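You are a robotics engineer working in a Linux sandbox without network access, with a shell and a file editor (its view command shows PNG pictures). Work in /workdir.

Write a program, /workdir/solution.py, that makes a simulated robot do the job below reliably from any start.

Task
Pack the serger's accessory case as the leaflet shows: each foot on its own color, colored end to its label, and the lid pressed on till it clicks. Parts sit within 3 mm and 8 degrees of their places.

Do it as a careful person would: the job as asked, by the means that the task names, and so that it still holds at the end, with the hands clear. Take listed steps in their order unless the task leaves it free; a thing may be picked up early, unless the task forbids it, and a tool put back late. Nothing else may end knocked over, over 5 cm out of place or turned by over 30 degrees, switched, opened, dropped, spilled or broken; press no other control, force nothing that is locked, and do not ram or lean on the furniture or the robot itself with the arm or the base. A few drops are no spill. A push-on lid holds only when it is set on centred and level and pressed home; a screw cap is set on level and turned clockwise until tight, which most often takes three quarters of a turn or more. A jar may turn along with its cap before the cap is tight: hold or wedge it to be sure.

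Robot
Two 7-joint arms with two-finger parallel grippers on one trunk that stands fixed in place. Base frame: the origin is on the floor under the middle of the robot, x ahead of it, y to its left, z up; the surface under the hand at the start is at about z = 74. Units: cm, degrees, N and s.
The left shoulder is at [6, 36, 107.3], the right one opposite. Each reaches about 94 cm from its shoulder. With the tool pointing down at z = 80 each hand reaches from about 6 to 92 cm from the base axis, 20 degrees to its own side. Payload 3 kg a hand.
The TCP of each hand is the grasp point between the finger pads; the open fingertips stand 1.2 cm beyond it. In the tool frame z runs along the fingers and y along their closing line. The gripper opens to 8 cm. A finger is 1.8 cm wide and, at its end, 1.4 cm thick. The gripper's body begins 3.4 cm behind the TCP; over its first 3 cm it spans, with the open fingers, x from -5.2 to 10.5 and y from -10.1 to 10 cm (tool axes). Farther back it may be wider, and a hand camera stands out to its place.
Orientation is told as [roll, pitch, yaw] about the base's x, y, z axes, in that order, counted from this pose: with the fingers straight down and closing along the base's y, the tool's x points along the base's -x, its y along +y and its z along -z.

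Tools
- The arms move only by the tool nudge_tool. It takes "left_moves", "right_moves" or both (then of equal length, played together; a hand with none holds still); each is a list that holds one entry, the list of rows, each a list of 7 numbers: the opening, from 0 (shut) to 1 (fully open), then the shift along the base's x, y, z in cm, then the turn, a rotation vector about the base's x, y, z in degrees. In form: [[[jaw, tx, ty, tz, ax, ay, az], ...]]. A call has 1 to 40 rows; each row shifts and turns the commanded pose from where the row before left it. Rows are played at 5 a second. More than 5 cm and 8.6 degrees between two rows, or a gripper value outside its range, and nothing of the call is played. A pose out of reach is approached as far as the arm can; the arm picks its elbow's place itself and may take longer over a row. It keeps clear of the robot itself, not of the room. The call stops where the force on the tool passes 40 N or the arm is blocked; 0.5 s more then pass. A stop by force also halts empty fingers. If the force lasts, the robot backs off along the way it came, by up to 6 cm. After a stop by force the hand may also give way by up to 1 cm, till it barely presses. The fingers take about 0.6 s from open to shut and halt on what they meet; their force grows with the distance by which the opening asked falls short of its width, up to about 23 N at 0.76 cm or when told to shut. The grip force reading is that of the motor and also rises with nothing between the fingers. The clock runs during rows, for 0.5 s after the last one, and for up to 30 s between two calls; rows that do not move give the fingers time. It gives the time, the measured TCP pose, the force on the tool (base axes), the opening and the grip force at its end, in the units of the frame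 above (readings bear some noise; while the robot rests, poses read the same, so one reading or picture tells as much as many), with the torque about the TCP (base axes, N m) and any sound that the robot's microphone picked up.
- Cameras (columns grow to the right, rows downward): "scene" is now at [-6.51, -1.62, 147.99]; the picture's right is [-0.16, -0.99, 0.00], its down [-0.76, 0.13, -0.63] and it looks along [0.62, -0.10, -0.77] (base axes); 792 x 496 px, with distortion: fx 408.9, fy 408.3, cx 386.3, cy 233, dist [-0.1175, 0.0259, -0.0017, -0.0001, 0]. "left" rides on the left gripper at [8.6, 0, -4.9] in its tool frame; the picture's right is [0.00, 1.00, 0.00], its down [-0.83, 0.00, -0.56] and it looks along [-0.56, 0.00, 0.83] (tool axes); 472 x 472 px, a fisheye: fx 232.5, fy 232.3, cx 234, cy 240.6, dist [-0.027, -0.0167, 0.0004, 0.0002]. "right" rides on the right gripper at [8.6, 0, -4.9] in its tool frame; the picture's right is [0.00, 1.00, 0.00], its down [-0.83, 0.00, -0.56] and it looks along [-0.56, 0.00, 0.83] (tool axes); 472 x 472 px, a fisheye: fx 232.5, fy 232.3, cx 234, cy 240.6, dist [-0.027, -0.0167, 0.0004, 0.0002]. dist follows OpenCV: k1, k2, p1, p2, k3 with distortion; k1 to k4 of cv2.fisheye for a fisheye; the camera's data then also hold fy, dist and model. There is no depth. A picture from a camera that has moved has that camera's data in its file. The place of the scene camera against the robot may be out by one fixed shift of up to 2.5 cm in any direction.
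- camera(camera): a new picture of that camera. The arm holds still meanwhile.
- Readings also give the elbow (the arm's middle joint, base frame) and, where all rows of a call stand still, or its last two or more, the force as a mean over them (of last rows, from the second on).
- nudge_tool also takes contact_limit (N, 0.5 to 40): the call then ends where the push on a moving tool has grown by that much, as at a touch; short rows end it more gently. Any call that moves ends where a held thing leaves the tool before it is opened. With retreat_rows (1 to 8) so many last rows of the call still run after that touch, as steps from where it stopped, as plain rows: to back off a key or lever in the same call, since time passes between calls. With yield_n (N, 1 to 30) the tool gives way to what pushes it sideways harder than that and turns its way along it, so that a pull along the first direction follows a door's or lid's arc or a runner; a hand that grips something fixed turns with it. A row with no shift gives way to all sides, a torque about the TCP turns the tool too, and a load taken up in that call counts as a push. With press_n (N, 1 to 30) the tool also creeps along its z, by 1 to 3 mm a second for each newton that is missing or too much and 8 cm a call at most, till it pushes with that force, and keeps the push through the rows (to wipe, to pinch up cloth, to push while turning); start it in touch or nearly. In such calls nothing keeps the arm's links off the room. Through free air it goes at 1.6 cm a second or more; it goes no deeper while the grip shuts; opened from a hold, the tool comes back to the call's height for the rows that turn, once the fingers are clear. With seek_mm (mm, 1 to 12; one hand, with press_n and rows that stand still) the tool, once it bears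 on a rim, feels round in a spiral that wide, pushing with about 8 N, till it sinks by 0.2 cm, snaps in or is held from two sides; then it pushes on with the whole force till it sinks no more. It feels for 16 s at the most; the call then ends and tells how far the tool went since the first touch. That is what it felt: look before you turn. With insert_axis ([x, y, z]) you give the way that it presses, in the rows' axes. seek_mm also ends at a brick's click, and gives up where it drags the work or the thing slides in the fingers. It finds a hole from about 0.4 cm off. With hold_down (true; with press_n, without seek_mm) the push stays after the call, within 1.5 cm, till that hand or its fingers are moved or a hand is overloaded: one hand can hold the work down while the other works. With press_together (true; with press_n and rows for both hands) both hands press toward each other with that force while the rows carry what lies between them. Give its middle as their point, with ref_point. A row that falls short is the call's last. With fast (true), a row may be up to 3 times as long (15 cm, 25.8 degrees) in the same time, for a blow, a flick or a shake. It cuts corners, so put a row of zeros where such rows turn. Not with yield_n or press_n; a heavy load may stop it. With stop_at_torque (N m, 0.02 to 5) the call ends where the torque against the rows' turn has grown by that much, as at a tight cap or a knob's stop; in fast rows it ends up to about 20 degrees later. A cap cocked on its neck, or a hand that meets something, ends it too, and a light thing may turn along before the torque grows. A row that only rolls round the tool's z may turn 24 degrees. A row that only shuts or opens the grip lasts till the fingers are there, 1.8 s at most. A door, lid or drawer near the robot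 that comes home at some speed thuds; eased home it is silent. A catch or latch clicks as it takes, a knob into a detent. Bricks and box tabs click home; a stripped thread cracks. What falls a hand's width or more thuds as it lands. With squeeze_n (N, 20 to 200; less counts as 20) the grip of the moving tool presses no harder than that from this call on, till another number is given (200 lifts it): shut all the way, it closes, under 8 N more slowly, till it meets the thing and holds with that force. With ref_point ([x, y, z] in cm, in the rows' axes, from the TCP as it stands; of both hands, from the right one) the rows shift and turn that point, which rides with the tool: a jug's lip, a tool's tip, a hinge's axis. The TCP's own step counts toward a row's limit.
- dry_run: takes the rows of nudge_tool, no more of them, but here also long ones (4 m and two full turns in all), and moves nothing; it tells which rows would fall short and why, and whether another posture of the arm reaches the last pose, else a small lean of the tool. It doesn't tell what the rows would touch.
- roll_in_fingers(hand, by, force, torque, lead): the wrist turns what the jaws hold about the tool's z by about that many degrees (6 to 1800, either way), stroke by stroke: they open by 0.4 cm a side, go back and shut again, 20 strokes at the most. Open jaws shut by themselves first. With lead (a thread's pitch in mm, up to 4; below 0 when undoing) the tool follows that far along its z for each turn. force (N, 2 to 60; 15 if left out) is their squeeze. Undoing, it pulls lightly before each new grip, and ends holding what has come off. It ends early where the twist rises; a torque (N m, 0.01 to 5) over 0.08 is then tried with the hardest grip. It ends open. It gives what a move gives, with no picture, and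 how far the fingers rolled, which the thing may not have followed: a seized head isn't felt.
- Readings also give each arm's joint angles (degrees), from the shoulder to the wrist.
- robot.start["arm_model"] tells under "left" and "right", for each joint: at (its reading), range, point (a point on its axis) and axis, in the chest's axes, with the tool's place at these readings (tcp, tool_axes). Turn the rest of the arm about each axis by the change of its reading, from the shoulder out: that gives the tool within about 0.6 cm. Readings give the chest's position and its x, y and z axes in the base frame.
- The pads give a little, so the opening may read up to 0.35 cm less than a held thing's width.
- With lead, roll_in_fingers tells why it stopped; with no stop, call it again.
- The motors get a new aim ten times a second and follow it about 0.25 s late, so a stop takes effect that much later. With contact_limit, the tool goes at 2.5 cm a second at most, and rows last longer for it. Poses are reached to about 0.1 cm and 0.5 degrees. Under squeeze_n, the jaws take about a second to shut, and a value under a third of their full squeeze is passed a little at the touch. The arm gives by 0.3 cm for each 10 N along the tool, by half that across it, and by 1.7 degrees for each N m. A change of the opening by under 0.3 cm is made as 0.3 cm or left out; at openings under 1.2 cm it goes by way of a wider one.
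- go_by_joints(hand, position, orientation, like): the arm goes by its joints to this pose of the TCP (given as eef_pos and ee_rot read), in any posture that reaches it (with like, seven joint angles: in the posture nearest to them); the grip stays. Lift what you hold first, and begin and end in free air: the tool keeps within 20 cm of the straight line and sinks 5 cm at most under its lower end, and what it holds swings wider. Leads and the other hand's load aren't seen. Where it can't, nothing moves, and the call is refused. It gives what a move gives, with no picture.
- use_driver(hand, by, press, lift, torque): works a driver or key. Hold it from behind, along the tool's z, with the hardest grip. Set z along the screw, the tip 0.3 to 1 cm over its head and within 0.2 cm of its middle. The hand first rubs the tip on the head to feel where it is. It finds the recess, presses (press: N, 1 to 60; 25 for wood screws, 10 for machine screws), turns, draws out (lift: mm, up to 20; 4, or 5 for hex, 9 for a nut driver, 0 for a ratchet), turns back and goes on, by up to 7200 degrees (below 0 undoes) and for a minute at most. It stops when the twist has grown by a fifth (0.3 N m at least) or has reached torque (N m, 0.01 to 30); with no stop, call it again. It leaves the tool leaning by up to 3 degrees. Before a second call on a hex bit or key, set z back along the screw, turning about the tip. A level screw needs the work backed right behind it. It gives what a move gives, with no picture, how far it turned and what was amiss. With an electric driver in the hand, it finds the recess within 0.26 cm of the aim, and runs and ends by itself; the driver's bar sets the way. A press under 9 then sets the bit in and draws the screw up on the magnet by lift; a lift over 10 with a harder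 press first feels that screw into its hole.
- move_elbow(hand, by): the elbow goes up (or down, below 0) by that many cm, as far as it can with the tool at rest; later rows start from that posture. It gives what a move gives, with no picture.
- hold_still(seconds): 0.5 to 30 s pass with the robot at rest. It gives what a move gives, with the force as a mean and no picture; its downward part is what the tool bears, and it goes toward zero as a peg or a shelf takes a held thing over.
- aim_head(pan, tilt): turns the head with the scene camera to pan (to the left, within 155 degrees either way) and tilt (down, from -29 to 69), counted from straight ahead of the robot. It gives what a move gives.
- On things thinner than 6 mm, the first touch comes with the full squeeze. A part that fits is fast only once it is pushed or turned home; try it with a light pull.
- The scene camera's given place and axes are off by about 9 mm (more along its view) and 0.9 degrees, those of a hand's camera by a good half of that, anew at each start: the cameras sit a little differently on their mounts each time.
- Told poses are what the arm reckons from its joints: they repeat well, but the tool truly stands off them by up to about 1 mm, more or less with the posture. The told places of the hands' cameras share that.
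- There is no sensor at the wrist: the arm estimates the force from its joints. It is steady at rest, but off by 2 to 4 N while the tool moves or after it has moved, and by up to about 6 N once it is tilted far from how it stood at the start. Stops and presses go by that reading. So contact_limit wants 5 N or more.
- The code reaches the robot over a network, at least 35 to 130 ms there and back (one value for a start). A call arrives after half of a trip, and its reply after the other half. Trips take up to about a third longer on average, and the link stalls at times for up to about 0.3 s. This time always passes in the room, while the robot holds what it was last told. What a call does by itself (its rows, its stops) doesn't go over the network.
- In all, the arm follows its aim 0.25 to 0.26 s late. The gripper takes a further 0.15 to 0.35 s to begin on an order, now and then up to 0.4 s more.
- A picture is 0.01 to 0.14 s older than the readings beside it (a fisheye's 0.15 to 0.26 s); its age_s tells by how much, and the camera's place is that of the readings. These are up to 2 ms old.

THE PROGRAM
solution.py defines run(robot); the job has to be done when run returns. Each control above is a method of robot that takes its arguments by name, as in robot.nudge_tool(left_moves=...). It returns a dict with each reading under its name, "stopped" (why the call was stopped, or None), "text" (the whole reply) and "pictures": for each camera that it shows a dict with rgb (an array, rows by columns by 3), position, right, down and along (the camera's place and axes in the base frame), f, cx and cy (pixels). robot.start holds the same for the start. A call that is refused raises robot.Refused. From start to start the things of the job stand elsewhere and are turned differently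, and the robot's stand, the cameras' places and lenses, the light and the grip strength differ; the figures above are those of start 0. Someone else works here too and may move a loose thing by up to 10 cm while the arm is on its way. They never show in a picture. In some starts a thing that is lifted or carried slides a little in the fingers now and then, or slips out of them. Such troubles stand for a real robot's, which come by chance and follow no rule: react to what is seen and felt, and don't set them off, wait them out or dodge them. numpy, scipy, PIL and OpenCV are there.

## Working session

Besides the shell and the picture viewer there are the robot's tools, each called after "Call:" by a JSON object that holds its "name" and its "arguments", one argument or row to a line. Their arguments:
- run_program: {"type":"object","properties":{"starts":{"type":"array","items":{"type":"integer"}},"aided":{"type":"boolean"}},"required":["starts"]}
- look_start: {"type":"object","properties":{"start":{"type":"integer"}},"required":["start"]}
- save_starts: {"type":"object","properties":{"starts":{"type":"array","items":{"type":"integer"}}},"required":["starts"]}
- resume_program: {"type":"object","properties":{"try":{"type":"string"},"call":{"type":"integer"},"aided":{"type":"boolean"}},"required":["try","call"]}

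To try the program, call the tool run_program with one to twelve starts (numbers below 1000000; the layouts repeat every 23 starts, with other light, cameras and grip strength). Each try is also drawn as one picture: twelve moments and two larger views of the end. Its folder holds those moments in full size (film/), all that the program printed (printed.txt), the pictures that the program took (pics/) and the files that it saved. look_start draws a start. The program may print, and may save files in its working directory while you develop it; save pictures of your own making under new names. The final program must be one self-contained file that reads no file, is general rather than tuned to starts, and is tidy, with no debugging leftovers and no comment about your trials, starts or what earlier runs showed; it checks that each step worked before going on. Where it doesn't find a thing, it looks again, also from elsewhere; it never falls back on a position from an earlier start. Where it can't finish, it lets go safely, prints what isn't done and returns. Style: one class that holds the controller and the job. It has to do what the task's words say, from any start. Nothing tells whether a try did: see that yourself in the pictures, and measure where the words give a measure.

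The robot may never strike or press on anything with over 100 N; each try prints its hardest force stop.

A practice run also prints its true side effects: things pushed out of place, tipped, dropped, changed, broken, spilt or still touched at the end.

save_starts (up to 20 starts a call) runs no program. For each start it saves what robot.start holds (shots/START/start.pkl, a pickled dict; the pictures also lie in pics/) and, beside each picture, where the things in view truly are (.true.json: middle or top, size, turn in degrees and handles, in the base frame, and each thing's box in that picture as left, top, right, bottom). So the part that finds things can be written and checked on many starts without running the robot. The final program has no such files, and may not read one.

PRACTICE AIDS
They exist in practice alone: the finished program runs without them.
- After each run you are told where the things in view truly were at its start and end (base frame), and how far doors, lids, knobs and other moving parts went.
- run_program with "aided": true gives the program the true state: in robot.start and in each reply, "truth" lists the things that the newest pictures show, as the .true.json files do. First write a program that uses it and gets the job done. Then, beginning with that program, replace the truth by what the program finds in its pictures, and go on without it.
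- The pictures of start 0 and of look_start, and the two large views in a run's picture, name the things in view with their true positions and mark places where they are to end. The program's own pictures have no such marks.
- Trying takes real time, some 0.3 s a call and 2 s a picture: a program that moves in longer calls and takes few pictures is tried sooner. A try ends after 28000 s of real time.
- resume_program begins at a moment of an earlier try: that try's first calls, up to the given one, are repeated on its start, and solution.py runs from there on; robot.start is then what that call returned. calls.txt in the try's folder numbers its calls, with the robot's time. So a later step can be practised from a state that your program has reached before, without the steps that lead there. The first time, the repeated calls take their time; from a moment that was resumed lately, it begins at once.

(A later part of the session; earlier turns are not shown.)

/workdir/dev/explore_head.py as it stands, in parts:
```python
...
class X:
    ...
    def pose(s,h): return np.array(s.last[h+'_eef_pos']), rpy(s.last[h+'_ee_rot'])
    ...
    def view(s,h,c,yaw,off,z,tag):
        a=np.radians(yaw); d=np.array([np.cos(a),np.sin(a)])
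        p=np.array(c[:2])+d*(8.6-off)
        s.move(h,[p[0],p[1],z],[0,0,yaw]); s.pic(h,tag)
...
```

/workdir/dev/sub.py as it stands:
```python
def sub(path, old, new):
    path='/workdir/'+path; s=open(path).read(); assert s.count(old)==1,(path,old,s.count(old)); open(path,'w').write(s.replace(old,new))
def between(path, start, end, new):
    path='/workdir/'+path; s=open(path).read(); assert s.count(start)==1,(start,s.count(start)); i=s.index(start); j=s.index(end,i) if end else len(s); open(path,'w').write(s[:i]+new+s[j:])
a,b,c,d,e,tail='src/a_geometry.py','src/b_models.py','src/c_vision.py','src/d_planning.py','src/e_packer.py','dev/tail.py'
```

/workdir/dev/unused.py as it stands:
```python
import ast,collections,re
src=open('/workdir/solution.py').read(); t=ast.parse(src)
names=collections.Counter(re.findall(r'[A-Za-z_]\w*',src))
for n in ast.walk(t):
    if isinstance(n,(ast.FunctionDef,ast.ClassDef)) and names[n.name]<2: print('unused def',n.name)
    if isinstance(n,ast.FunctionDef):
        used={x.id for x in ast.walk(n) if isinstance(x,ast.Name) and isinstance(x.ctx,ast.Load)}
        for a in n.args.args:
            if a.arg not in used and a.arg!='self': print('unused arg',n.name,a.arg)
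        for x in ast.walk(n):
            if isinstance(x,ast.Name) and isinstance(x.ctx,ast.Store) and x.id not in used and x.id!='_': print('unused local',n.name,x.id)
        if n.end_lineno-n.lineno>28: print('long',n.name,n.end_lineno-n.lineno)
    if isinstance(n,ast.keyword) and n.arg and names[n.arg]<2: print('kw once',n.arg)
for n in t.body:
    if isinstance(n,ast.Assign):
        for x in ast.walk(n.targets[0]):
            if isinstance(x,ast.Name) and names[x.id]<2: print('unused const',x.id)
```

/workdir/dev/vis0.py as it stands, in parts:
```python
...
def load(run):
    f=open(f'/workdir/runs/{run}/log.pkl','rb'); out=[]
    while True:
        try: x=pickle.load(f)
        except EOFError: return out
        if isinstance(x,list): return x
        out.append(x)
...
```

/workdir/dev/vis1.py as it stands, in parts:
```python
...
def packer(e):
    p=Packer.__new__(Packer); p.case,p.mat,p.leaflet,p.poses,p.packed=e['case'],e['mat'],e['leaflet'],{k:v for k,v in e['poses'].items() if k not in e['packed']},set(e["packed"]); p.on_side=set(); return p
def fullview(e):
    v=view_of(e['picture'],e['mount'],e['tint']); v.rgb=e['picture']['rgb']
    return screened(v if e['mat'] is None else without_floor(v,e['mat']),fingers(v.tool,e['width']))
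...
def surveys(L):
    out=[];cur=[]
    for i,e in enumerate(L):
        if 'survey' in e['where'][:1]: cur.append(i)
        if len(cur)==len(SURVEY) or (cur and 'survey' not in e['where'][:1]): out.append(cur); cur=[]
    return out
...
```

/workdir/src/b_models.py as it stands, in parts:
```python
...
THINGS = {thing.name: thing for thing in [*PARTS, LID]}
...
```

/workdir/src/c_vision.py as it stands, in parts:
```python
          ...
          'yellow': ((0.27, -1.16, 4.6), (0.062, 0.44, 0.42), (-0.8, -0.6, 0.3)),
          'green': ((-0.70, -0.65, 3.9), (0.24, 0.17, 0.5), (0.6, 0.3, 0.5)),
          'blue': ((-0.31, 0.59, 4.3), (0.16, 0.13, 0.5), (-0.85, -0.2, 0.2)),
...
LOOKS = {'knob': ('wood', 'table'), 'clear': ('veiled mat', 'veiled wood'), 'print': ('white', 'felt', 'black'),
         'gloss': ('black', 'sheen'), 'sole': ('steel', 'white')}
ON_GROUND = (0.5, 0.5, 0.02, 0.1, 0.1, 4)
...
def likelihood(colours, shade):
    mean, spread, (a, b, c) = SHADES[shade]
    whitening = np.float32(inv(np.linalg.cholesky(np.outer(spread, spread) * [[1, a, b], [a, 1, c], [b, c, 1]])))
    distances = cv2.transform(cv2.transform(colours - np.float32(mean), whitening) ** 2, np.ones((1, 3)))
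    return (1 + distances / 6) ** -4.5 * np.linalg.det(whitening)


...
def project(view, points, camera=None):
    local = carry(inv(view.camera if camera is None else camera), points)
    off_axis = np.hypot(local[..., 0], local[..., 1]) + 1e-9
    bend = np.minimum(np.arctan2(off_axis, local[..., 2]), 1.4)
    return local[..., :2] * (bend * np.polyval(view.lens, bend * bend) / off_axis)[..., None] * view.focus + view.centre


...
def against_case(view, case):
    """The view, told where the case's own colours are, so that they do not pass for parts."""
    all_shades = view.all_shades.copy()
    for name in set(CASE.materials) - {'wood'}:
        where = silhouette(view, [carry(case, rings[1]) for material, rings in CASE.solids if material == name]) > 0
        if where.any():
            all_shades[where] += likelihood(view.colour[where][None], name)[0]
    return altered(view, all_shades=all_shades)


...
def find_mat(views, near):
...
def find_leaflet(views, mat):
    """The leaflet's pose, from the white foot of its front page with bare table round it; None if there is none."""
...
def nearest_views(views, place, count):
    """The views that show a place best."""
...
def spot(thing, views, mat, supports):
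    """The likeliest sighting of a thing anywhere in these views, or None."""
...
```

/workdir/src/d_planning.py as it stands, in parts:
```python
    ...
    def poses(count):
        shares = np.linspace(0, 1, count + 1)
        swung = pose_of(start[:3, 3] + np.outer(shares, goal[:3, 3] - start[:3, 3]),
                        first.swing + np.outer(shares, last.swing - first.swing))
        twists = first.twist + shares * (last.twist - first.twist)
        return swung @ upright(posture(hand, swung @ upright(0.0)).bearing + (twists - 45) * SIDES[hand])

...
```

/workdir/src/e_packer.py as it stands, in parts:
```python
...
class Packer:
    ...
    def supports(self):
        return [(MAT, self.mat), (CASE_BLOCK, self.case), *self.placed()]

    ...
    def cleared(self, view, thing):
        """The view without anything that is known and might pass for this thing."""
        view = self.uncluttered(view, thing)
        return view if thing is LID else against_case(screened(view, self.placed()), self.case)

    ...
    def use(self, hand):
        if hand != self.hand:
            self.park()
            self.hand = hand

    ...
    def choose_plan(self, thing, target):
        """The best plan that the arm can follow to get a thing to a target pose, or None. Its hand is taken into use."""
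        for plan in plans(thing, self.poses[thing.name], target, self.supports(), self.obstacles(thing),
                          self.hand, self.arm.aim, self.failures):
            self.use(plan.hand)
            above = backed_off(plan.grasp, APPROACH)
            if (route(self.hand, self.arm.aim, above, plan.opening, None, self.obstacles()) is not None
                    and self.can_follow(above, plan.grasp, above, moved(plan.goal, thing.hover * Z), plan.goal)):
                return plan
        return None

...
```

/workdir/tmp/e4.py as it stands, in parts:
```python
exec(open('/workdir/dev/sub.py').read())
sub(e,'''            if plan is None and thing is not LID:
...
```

```bash
cd /workdir && cat tmp/v17.py; cat dev/vis1.py; cat dev/bench.py; cat dev/build.py; cat tmp/measure.py; head -c 1500 tmp/e050.txt
```

```text
exec(open('/workdir/dev/vis1.py').read())
L=load('058_start2117'); S=surveys(L); P=np.array([82.6,8.2,74.9]); th=PART['piping foot']; ims=[]
V=[fullview(L[i]) for i in S[0]]
near=nearest_views(V,P,3)+[fullview(e) for e in L if e['call'] in (184,185,190,192,195)][:3]
for v in near:
    im,A=zoom(v,project(v,P[None])[0],45,220,1); ims.append(im)
for v in near:
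    w=altered(v,rgb=grey(evidence(v,'yellow'))); ims.append(zoom(w,project(v,P[None])[0],45,220,1)[0])
for v in near:
    w=altered(v,rgb=grey(evidence(v,'steel')/.5)); ims.append(zoom(w,project(v,P[None])[0],45,220,1)[0])
save('ov.png',grid(ims,len(near)))
exec(open('/workdir/dev/vis0.py').read())
def newview(e):
    v=view_of(e['picture'],e['mount'],e['tint']); rgb=e['picture']['rgb']
    v=screened(v,fingers(v.tool,e['width'])); v.rgb=rgb; return v
NAMES={'lid':'accessory case lid','case':'accessory case'}
def tr(e,name):
    return next((t for t in e['truth'] if t['name']==NAMES.get(name,name)),None)
def others(e,name=None):
    poses={**e['poses'],**{n:e['case']@THINGS[n].seat for n in e['packed']}}
    return [(THINGS[n].outline,p) for n,p in poses.items() if n!=name]
def draw(im,A,view,model,pose,colour=(0,255,255),found=True,reach=2):
    e=find_edges(model,pose,view,reach)
    for p,f in zip(project(view,carry(pose,e.points)),e.found):
        cv2.circle(im,tuple(np.round((A@[*p,1])*8).astype(int)),9,colour,-1,cv2.LINE_AA,3)
        if found: cv2.circle(im,tuple(np.round((A@[*f,1])*8).astype(int)),7,(255,0,255),-1,cv2.LINE_AA,3)
def zoom(view,c,half,size,gain=1.3):
    k=size/(2*half); A=np.array([[k,0,size/2-k*c[0]],[0,k,size/2-k*c[1]]])
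    return np.clip(cv2.warpAffine(view.rgb,A,(size,size),flags=cv2.INTER_CUBIC)*float(gain),0,255).astype(np.uint8),A
import json
def picview(run,name,mount,tint):
    p=json.load(open(f'/workdir/runs/{run}/pics/{name}.json')); p['rgb']=cv2.imread(f'/workdir/runs/{run}/pics/{name}.png')[:,:,::-1].copy()
    m=moved(MOUNT,mount[:3],mount[3:]); v=view_of(p,m,np.array(tint)); v=screened(v,fingers(v.tool,8)); v.rgb=p['rgb']; return v
def packer(e):
    p=Packer.__new__(Packer); p.case,p.mat,p.leaflet,p.poses,p.packed=e['case'],e['mat'],e['leaflet'],{k:v for k,v in e['poses'].items() if k not in e['packed']},set(e["packed"]); p.on_side=set(); return p
def fullview(e):
    v=view_of(e['picture'],e['mount'],e['tint']); v.rgb=e['picture']['rgb']
    return screened(v if e['mat'] is None else without_floor(v,e['mat']),fingers(v.tool,e['width']))
def grey(ev): return np.dstack([np.clip(ev*127+128,0,255)]*3).astype(np.uint8)
def label(im,t): cv2.putText(im,t,(3,14),0,.45,(255,255,0),1,cv2.LINE_AA); return im
def surveys(L):
    out=[];cur=[]
    for i,e in enumerate(L):
        if 'survey' in e['where'][:1]: cur.append(i)
        if len(cur)==len(SURVEY) or (cur and 'survey' not in e['where'][:1]): out.append(cur); cur=[]
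    return out
def agreement(model, pose, views):
    total, area = np.sum([support(model, pose[None], view, evidence_maps(model, view)) for view in views], (0, 2))
    return total / (area + 1)
"""survey benchmark: python3 dev/bench.py [-a] runs..."""
exec(open('/workdir/dev/vis1.py').read())
from multiprocessing import Pool
import os
cv2.setNumThreads(1)
DATA=[r for r in sorted(os.listdir('/workdir/runs')) if r[:3] in ('019','021','023') and os.path.exists(f'/workdir/runs/{r}/log.pkl')]
def err(thing,pose,t):
    e=(carry(pose,(thing.model.low*(1,1,0)+thing.model.high)/2)-t['centre'])@pose_of(turn=Z*heading(pose[:3,0]))[:3,:3]
    dy=(heading(pose[:3,0])-t['yaw']-(90 if 'foot' in thing.name else 0)+180)%360-180
    if len(thing.spins)>1: dy=(dy+90)%180-90
    if thing.name=='thimble' or t['tilt']>45: dy=0
    return e,dy,angle(pose[:3,2],Z),t['tilt']
def bad(x): return abs(x[0]).max()>.3 or abs(x[1])>4 or abs(x[2]-x[3])>6
def show(x): return 'err %s dyaw %.1f tilt %.0f/%d'%(x[0].round(2),*x[1:])
def do(run):
    L=load(run); out=[]
    for s in surveys(L)[:1]:
        if len(s)<len(SURVEY): continue
        p=packer(L[s[0]]); views=[fullview(L[i]) for i in s]; t0=time.time()
        T={t['name']:t for i in s for t in L[i]['truth']}
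        p.mat=find_mat(views,p.mat[:3,3]); p.leaflet=find_leaflet(views,p.mat); p.poses={}
        out.append(run)
        line=[]
        for th in sorted(THINGS.values(),key=lambda th:-th.model.high[0]):
            if th.name in p.packed: continue
            vs=[p.cleared(v,th) for v in views]
            g=spot(th,vs,p.mat,p.supports()); t=T.get(NAMES.get(th.name,th.name))
            if g is None: out.append('   %s NONE'%th.name); continue
            ag=agreement(th.model,g.pose,nearest_views(vs,g.pose[:3,3],2)); p.note(th,g)
            x=err(th,g.pose,t) if t else None
            h=None
            if '-a' in sys.argv and x and not bad(x):
                big=shape(box('x',th.model.high[0]+.5,th.model.high[1]+.5,(-.3,th.model.high[2]+.5)),spacing=5)
                v2=[screened(v,[(big,g.pose)]) for v in vs]; h=spot(th,v2,p.mat,p.supports())
            line.append('%s %.1f'%(th.name[:4]+th.name[-1],g.worth)+(' [%.1f]'%h.worth if h else ''))
            if x and bad(x): out.append('   %s w %.1f %s'%(th.name,g.worth,show(x)))
        th=PARTS[0]; vs=[p.cleared(v,None) for v in views]; h=spot(altered(th,mark='sole',rests=[(180,1)]),vs,p.mat,p.supports())
        line.append('SOLE %s'%(h and '%.1f sharp %.2f at %s'%(h.worth,sharpness(th.model,h.pose,nearest_views(vs,h.pose[:3,3],1)[0]),h.pose[:2,3].round())))
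        out.append('   '+'; '.join(line)+' (%.0fs)'%(time.time()-t0))
    return '\n'.join(out)
if __name__=='__main__':
    runs=[a for a in sys.argv[1:] if a[0]!='-'] or DATA
    with Pool(2) as p:
        for r in p.imap(do,runs): print(r,flush=True)
import glob,sys
text=''.join(open(f).read() for f in sorted(glob.glob('/workdir/src/[a-e]_*.py')))
if 'final' not in sys.argv: text+=open('/workdir/dev/tail.py').read()
for extra in sys.argv[1:]:
    if extra.endswith('.py'): text+=open(extra).read()
open('/workdir/solution.py','w').write(text); compile(text,'solution.py','exec'); print(len(text.split('\n')),'lines')
import numpy as np,sys
seats=[(-9.5,-2.97),(-5.7,-2.97),(-1.9,-2.97),(1.9,-2.97),(5.7,-2.97),(9.5,-2.97),(-7.12,1.85),(1.81,1.85),(8.53,1.85),(-5.72,5.35),(6.02,5.35),(0,0)]
zs=[77.1,77.1,77.1,77.2,77.2,77.2,77.2,77.1,77.5,77.1,77.1,78.9]
names='blind elastic piping beading ruffle cording oil needlecase thimble brush inserter lid'.split()
for l in open(sys.argv[1]):
    s,*v=l.split('|'); c=np.array(v[0].split(),float); P=np.array([x.split() for x in v[1:]],float)
    a=np.radians(c[2]); R=np.array([[np.cos(a),-np.sin(a)],[np.sin(a),np.cos(a)]])
    d=np.hypot(np.linalg.norm((P[:,:2]-c[:2])@R-seats,axis=1),P[:,2]-zs)
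    t=(P[:,3]-c[2]+180)%360-180; t[[7,11]]=(t[[7,11]]+90)%180-90; t[8]=0
    print(s,'worst %.1f mm (%s), %.0f deg'%(10*d.max(),names[d.argmax()],abs(t).max()))
1012|61.0 -8.9 -90|58.1 0.6 77.1 -90|58.0 -3.2 77.1 -90|58.0 -7.0 77.1 -90|58.0 -10.8 77.2 -90|57.9 -14.6 77.2 -90|58.0 -18.3 77.2 -90|62.8 -1.8 77.2 -90|62.8 -10.7 77.1 -90|62.7 -17.4 77.5 33|66.3 -3.3 77.1 -90|66.3 -14.9 77.1 -90|61.0 -8.9 78.9 90
1013|61.2 -10.7 101|65.8 -19.5 77.1 101|65.2 -15.7 77.1 101|64.5 -12.0 77.1 101|63.8 -8.3 77.2 101|63.0 -4.6 77.2 101|62.3 -0.8 77.2 101|60.8 -18.0 77.2 101|59.1 -9.3 77.1 -79|57.9 -2.7 77.5 -52|57.0 -17.4 77.1 101|54.9 -5.7 77.1 101|61.2 -10.7 78.9 101
1014|60.9 5.1 -91|58.2 14.7 77.1 -91|58.0 10.9 77.1 -91|57.9 7.0 77.1 -91|57.9 3.3 77.2 -91|57.8 -0.5 77.2 -92|57.7 -4.4 77.2 -91|62.8 12.2 77.2 -91|62.7 3.3 77.1 -91|62.5 -3.4 77.5 -101|66.4 10.8 77.1 -91|66.1 -0.9 77.1 -91|60.9 5.1 78.9 -91
1015|61.0 -4.0 -90|58.0 5.6 77.1 -90|58.1 1.8 77.1 -90|58.0 -2.0 77.1 -90|58.0 -5.9 77.2 -90|58.0 -9.6 77.2 -89|58.0 -13.5 77.2 -90|62.9 3.2 77.2 -90|62.9 -5.7 77.1 -90|62.8 -12.5 77.5 81|66.4 1.8 77.1 -90|66.4 -9.9 77.1 -90|61.0 -4.0 78.9 90
1016|70.9 -9.7 -91|68.0 -0.2 77.1 -90|67.9 -4.0 77.1 -91|67.9 -7.8 77.1 -90|67.9 -11.6 77.2 -91|67.8 -15.4 77.2 -90|67.8 -19.2 77.2 -90|72.8 -2.6 77.2 -91|72.7 -11.5 77.1 -91|72.6 -18.2 77.5 -52|76.3 -4.0 77.1 -91|76.2 -15.7 77.1 -91|70.9 -9.7 78.9 89
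1017|62.7 -8.1 -95|60.5 1.7 77.1 -95|60.2 -2.2 77.1 -94|59.9 -5.9 77.1 -95|59.6 -9.7 77.2 -95|59.2 -13.4 77.2 -95|58.9 -17.2 77.2 -95|65.1 -1.2 77.2 -95|64.4 -10.0 77.1 -95|63.7 -16.8 77.5 97|68.5 -2.8 77.1 -95|67.5 -14.6 77.1 -95|62.7 -8.1 78.9 -95
1018|60.
```

```bash
cd /workdir && export OMP_NUM_THREADS=1 && cat > tmp/clip1.py <<'EOF'
exec(open('/workdir/dev/vis1.py').read())
import os
for run in ['058_start2117','058_start2077','058_start2056','058_start2059','058_start2042','058_start2026','058_start2052','058_start2070']:
    L=load(run); S=surveys(L); s=S[0]
    p=packer(L[s[0]]); views=[fullview(L[i]) for i in s]
    T={t['name']:t for i in s for t in L[i]['truth']}
    out=[]
    for name,t in T.items():
        if name not in THINGS: continue
        v=nearest_views(views,np.array(t['centre']),1)[0]
        c=project(v,np.array([t['centre']]))[0].round().astype(int)
        patch=v.rgb[c[1]-12:c[1]+13,c[0]-12:c[0]+13]
        out.append('%s %.0f%%'%(name[:7],100*(patch.max(-1)>=250).mean()))
    print(run, 'tint',L[s[0]]['tint'].round(2),'; '.join(out))
    if run=='058_start2117':
        for v in nearest_views(views,np.array([82.6,8.2,75.9]),3):
            c=project(v,np.array([[82.6,8.2,75.9]]))[0].round().astype(int)
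            rgb=v.rgb[c[1]-22:c[1]+23,c[0]-22:c[0]+23].reshape(-1,3); col=v.colour[c[1]-22:c[1]+23,c[0]-22:c[0]+23].reshape(-1,3)
            m=(col[:,1]<-0.55)
            m2=m&(rgb.max(1)>=248)
            print(m.sum(),m2.sum(),col[m2].mean(0).round(2),col[m2].std(0).round(2),rgb[m2].mean(0).round(), 'table',np.median(v.rgb[v.usable>0],0))
EOF
python3 tmp/clip1.py
```

```text
058_start2117 tint [-0.01 -0.06] blind h 27%; elastic 0%; piping  18%; beading 1%; ruffle  34%; cording 39%; oil bot 70%; needle  50%; thimble 4%; looper  0%; needle  0%
211 129 [ 0.27 -1.24  5.54] [0.02 0.2  0.01] [253. 193.  50.] table [120. 141. 117.]
76 70 [ 0.12 -0.86  5.54] [0.03 0.18 0.01] [253. 226.  85.] table [114. 133. 115.]
94 85 [ 0.06 -1.07  5.54] [0.03 0.31 0.01] [254. 241.  76.] table [159. 144. 112.]
058_start2077 tint [ 0.11 -0.16] blind h 0%; elastic 0%; piping  0%; beading 0%; ruffle  0%; cording 0%; oil bot 0%; needle  0%; thimble 0%; looper  0%; needle  0%
058_start2056 tint [ 0.11 -0.19] blind h 0%; elastic 0%; piping  0%; beading 0%; ruffle  0%; cording 0%; oil bot 0%; needle  51%; thimble 0%; looper  0%; needle  0%
058_start2059 tint [ 0.03 -0.08] blind h 0%; elastic 16%; piping  0%; beading 0%; ruffle  0%; cording 0%; oil bot 0%; needle  0%; thimble 1%; looper  0%; needle  0%
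058_start2042 tint [ 0.03 -0.08] blind h 0%; elastic 0%; piping  0%; beading 0%; ruffle  0%; cording 0%; oil bot 0%; needle  0%; thimble 0%; looper  0%; needle  0%
058_start2026 tint [ 0.06 -0.13] blind h 0%; elastic 0%; piping  0%; beading 0%; ruffle  0%; cording 0%; oil bot 0%; needle  0%; thimble 0%; looper  0%; needle  0%
058_start2052 tint [ 0.05 -0.16] blind h 0%; elastic 0%; piping  0%; beading 0%; ruffle  0%; cording 0%; oil bot 0%; needle  0%; thimble 0%; looper  0%; needle  0%
058_start2070 tint [ 0.06 -0.19] blind h 0%; elastic 0%; piping  0%; beading 0%; ruffle  0%; cording 1%; oil bot 0%; needle  0%; thimble 0%; looper  0%; needle  0%
```

```bash
cd /workdir && export OMP_NUM_THREADS=1 && cp -r src tmp/src_v3a && cat dev/vis0.py | head -30; (python3 dev/bench.py -a 058_start2117 058_start2056 058_start2059 058_start2077 058_start2042 058_start2070 > tmp/bench_before.txt 2>&1; cat tmp/bench_before.txt)
```

```text
import glob,pickle,time,sys
for _f in sorted(glob.glob('/workdir/src/[a-e]_*.py')): exec(compile(open(_f).read(),_f,'exec'))
np.set_printoptions(precision=3,suppress=True,linewidth=170)
def load(run):
    f=open(f'/workdir/runs/{run}/log.pkl','rb'); out=[]
    while True:
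        try: x=pickle.load(f)
        except EOFError: return out
        if isinstance(x,list): return x
        out.append(x)
def save(n,im): cv2.imwrite('/workdir/tmp/'+n,np.ascontiguousarray(im[:,:,::-1]))
def grid(ims,n):
    ims=list(ims)
    while len(ims)%n: ims.append(np.zeros_like(ims[0]))
    return np.vstack([np.hstack(ims[i:i+n]) for i in range(0,len(ims),n)])
def tool_pose(r,h):
    p=np.eye(4); p[:3,:3]=Rotation.from_euler('xyz',r[h+'_ee_rot'],degrees=True).as_matrix()@np.diag([-1.,1,-1]); p[:3,3]=r[h+'_eef_pos']; return p
def truth_pose(t): return pose_of([*t['centre'][:2],t['foot_top_z'][0]],[0,0,t['yaw']])
def truths(L):
    T={}
    for l in L:
        for t in l[2]['truth']: T.setdefault(t['name'],t)
    return T
def crop(view,centre,half,size,model=None,pose=None,found=False,gain=1):
    """magnified picture around a point with the model's visible edges"""
    c=project(view,np.array([centre]))[0]; k=size/(2*half)
    A=np.array([[k,0,size/2-k*c[0]],[0,k,size/2-k*c[1]]]); im=cv2.warpAffine(view.rgb,A,(size,size),flags=cv2.INTER_CUBIC)
    im=np.clip(im*float(gain),0,255).astype(np.uint8)
    if model is not None:
        e=find_edges(model,pose,view,2)
058_start2117
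   elastic foot w 4.1 err [-0.08 -0.01  0.16] dyaw -4.9 tilt 9/15
   lidd 27.4 [7.0]; looph 10.3 [-0.5]; needr 7.6 [-1.6]; oil e 10.7 [0.9]; neede 9.8; pipit 0.5 [-0.7]; elast 4.1; blint 3.3; cordt 3.1 [-2.2]; rufft 3.9; beadt 4.3; thime 2.5 [-0.6]; SOLE -0.5 sharp 0.18 at [33. -1.] (84s)
058_start2056
   lidd 27.4 [11.8]; looph 8.0 [-0.7]; needr 9.2 [-0.7]; oil e 10.3 [-1.8]; neede 8.2; pipit 3.9 [-0.8]; elast 4.8; blint 4.4; cordt 4.1 [-2.1]; rufft 5.1; beadt 4.5; thime 3.3 [-0.8]; SOLE -1.7 sharp 0.24 at [ 35. -40.] (74s)
058_start2059
   lidd 32.2 [7.5]; looph 9.8 [-2.1]; needr 9.7 [0.4]; oil e 10.7 [-2.5]; neede 9.7; pipit 3.6 [-1.2]; elast 3.7; blint 3.6; cordt 3.5 [-1.2]; rufft 3.0; beadt 3.4; thime 2.6 [-2.5]; SOLE -0.5 sharp 0.16 at [61. -6.] (72s)
058_start2077
   elastic foot w 4.1 err [-0.03 -0.17 -0.16] dyaw -1.7 tilt 14/23
   lidd 26.8 [13.6]; looph 9.6 [-1.9]; needr 9.7 [1.9]; oil e 11.9 [-3.4]; neede 9.2; pipit 4.0 [-0.8]; elast 4.1; blint 4.3; cordt 4.5 [-2.3]; rufft 3.8; beadt 3.8; thime 2.8 [-0.8]; SOLE -1.3 sharp 0.11 at [ 35. -42.] (68s)
058_start2042
   needle inserter w 5.6 err [-0.01  0.58  0.47] dyaw 0.0 tilt 90/0
   elastic foot w 4.8 err [0.02 0.04 0.1 ] dyaw -2.4 tilt 7/0
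   lidd 29.0 [7.4]; looph 10.2 [-2.2]; needr 5.6; oil e 8.4 [-3.7]; neede 11.0; pipit 3.5 [-1.5]; elast 4.8; blint 3.2; cordt 4.8 [-1.4]; rufft 4.9; beadt 3.6; thime 2.0; SOLE -0.8 sharp 0.19 at [56. -0.] (68s)
058_start2070
   lidd 29.5 [4.5]; looph 9.9 [-3.5]; needr 7.8 [-0.2]; oil e 10.2 [-3.6]; neede 8.8; pipit 2.8 [-1.2]; elast 5.0 [0.2]; blint 4.8; cordt 4.3 [-1.9]; rufft 3.4; beadt 4.1; thime 2.9 [-0.5]; SOLE -0.5 sharp 0.51 at [39. 22.] (80s)
```

```bash
cd /workdir && export OMP_NUM_THREADS=1 && cat > tmp/ed9.py <<'EOF'
exec(open('/workdir/dev/sub.py').read())
sub(c,"""          'green': ((-0.70""","""          'glaring yellow': ((0.1, -1.05, 5.5), (0.06, 0.22, 0.2), (0, 0, 0)),
          'green': ((-0.70""")
sub(c,"""'sole': ('steel', 'white')}""","""'sole': ('steel', 'white'), 'yellow': ('yellow', 'glaring yellow')}""")
sub(c,"""            all_shades[where] += likelihood(view.colour[where][None], name)[0]
""","""            all_shades[where] += sum(likelihood(view.colour[where][None], shade)[0] for shade in LOOKS.get(name, [name]))
""")
sub(e,'''"""The best plan that the arm can follow to get a thing to a target pose, or None. Its hand is taken into use."""''',
 '''"""The best plan that the arm can follow to get a thing to a target pose, or None. Takes its hand into use."""''')
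EOF
python3 tmp/ed9.py; awk 'length>120{print FILENAME": "FNR": "length}' src/*.py; (python3 dev/bench.py -a 058_start2117 058_start2056 058_start2059 058_start2077 058_start2042 058_start2070 > tmp/bench_after.txt 2>&1; cat tmp/bench_after.txt)
```

```text
src/c_vision.py: 112: 121
058_start2117
   elastic foot w 4.1 err [-0.08 -0.01  0.16] dyaw -4.9 tilt 9/15
   lidd 27.4 [7.0]; looph 10.3 [-0.5]; needr 7.6 [-1.6]; oil e 10.7 [0.8]; neede 9.8; pipit 1.6 [-1.0]; elast 4.1; blint 3.3; cordt 3.1 [-2.2]; rufft 3.9; beadt 4.3; thime 2.4 [-2.1]; SOLE -0.5 sharp 0.18 at [33. -1.] (84s)
058_start2056
   lidd 27.4 [11.8]; looph 8.0 [-0.7]; needr 9.2 [-0.7]; oil e 10.3 [-1.8]; neede 8.2; pipit 3.9 [-0.8]; elast 4.8; blint 4.4; cordt 4.1 [-2.1]; rufft 5.1; beadt 4.5; thime 3.3 [-0.9]; SOLE -1.7 sharp 0.24 at [ 35. -40.] (76s)
058_start2059
   piping foot w 3.6 err [0.08 0.06 0.09] dyaw -1.7 tilt 6/0
   lidd 32.2 [7.5]; looph 9.8 [-2.1]; needr 9.7 [0.4]; oil e 10.7 [-2.5]; neede 9.7; pipit 3.6; elast 3.7; blint 3.6; cordt 3.5 [-1.2]; rufft 3.0; beadt 3.4; thime 2.5 [-2.6]; SOLE -0.5 sharp 0.16 at [61. -6.] (73s)
058_start2077
   elastic foot w 4.1 err [-0.03 -0.17 -0.16] dyaw -1.7 tilt 14/23
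   lidd 26.8 [13.6]; looph 9.6 [-1.9]; needr 9.7 [1.9]; oil e 11.9 [-3.4]; neede 9.2; pipit 4.1 [-0.8]; elast 4.1; blint 4.3; cordt 4.5 [-2.3]; rufft 3.8; beadt 3.8; thime 2.7 [-0.9]; SOLE -1.3 sharp 0.11 at [ 35. -42.] (68s)
058_start2042
   needle inserter w 5.6 err [-0.01  0.58  0.47] dyaw 0.0 tilt 90/0
   elastic foot w 4.8 err [0.02 0.04 0.1 ] dyaw -2.4 tilt 7/0
   thimble w 2.0 err [ 0.14  0.32 -0.03] dyaw 0.0 tilt 0/0
   lidd 29.0 [7.4]; looph 10.2 [-2.2]; needr 5.6; oil e 8.4 [-3.6]; neede 11.0; pipit 3.5 [-1.5]; elast 4.8; blint 3.2; cordt 4.8 [-1.4]; rufft 4.9; beadt 3.6; thime 2.0; SOLE -0.8 sharp 0.19 at [56. -0.] (66s)
058_start2070
   lidd 29.5 [4.5]; looph 9.9 [-3.5]; needr 7.8 [-0.2]; oil e 10.2 [-3.8]; neede 8.8; pipit 2.8 [-1.1]; elast 5.0 [0.2]; blint 4.8; cordt 4.2 [-1.9]; rufft 3.4; beadt 4.1; thime 2.8 [-0.6]; SOLE -0.5 sharp 0.51 at [39. 22.] (79s)
```

```bash
cd /workdir && export OMP_NUM_THREADS=1 && cat > tmp/ed10.py <<'EOF'
exec(open('/workdir/dev/sub.py').read())
sub(c,"""        if where.any():
            all_shades[where] += sum(likelihood(view.colour[where][None], shade)[0] for shade in LOOKS.get(name, [name]))
""","""        for shade in LOOKS.get(name, [name]) if where.any() else []:
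            all_shades[where] += likelihood(view.colour[where][None], shade)[0]
""")
sub(c,"""        for shade in LOOKS.get(name, [name]) if where.any() else []:
            all_shades[where] += likelihood(view.colour[where][None], shade)[0]
""","""        if where.any():
            for shade in LOOKS.get(name, [name]):
                all_shades[where] += likelihood(view.colour[where][None], shade)[0]
""")
EOF
python3 tmp/ed10.py; awk 'length>120{print FILENAME": "FNR": "length}' src/*.py
cat > tmp/clip2.py <<'EOF'
exec(open('/workdir/dev/vis1.py').read())
L=load('058_start2117'); th=THINGS['piping foot']
for s in surveys(L):
    p=packer(L[s[0]]); views=[fullview(L[i]) for i in s]
    p.mat=find_mat(views,p.mat[:3,3]); p.leaflet=find_leaflet(views,p.mat); p.poses.pop(th.name,None)
    g=spot(th,[p.cleared(v,th) for v in views],p.mat,p.supports())
    print(L[s[0]]['call'],L[s[0]].get('hand'),sorted(p.packed),g and (round(g.worth,1),g.pose[:3,3].round(1)))
EOF
python3 tmp/clip2.py; python3 dev/unused.py; python3 dev/build.py final
```

```text
40 left [] (np.float64(1.6), array([81.7,  8.1, 74.9]))
66 right [] (np.float64(1.6), array([81.6,  8.1, 74.9]))
107 right [] (np.float64(1.3), array([83.7,  8.1, 74. ]))
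148 right [] (np.float64(1.2), array([83.7,  8. , 74. ]))
long grasps 31
long resting_place 31
unused arg _looked view
unused arg _planned target
unused def __getattr__
kw once maxsize
kw once precision
kw once linewidth
kw once return_inverse
kw once reverse
kw once default
kw once seconds
kw once endpoint
kw once orientation
1690 lines
```

```bash
cd /workdir && python3 dev/unused.py; cp solution.py tmp/final_v3.py; md5sum solution.py; awk 'length>120' solution.py | wc -l; grep -nE "truth|open\(|pickle|print\(|debug|trial|start[0-9]|run [0-9]|TODO" solution.py; python3 -m pyflakes solution.py 2>&1 | head; df -h /workdir | tail -1
```

```text
long grasps 31
long resting_place 31
unused def run
unused def __init__
kw once maxsize
kw once return_inverse
kw once reverse
kw once default
kw once endpoint
kw once orientation
64f264983d5418b2eff733b2b4dedecf  solution.py
0
550:        trial = anchor @ pose_of(step[:3], step[3:])
551:        return np.concatenate([edge_gaps(edges, trial, view) for edges, view in zip(found, views)])
759:    trial = poses(20)
760:    shifts, turns = change(trial[:-1], trial[1:])
1530:            trial = moved(goal, (goal @ self.load.held)[:3, :2] @ offset)
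1531:            above = moved(trial, (self.load.thing.depth + 0.5) * Z)
1534:            if self.press_home(trial):
1535:                return trial
1683:            print(f'Not done: {", ".join(missing)} (last trouble: {self.trouble}).')
1685:            print('The case is packed and shut.')
python3.13: No module named pyflakes
/dev/vda        252G   23G   60G  28% /
```

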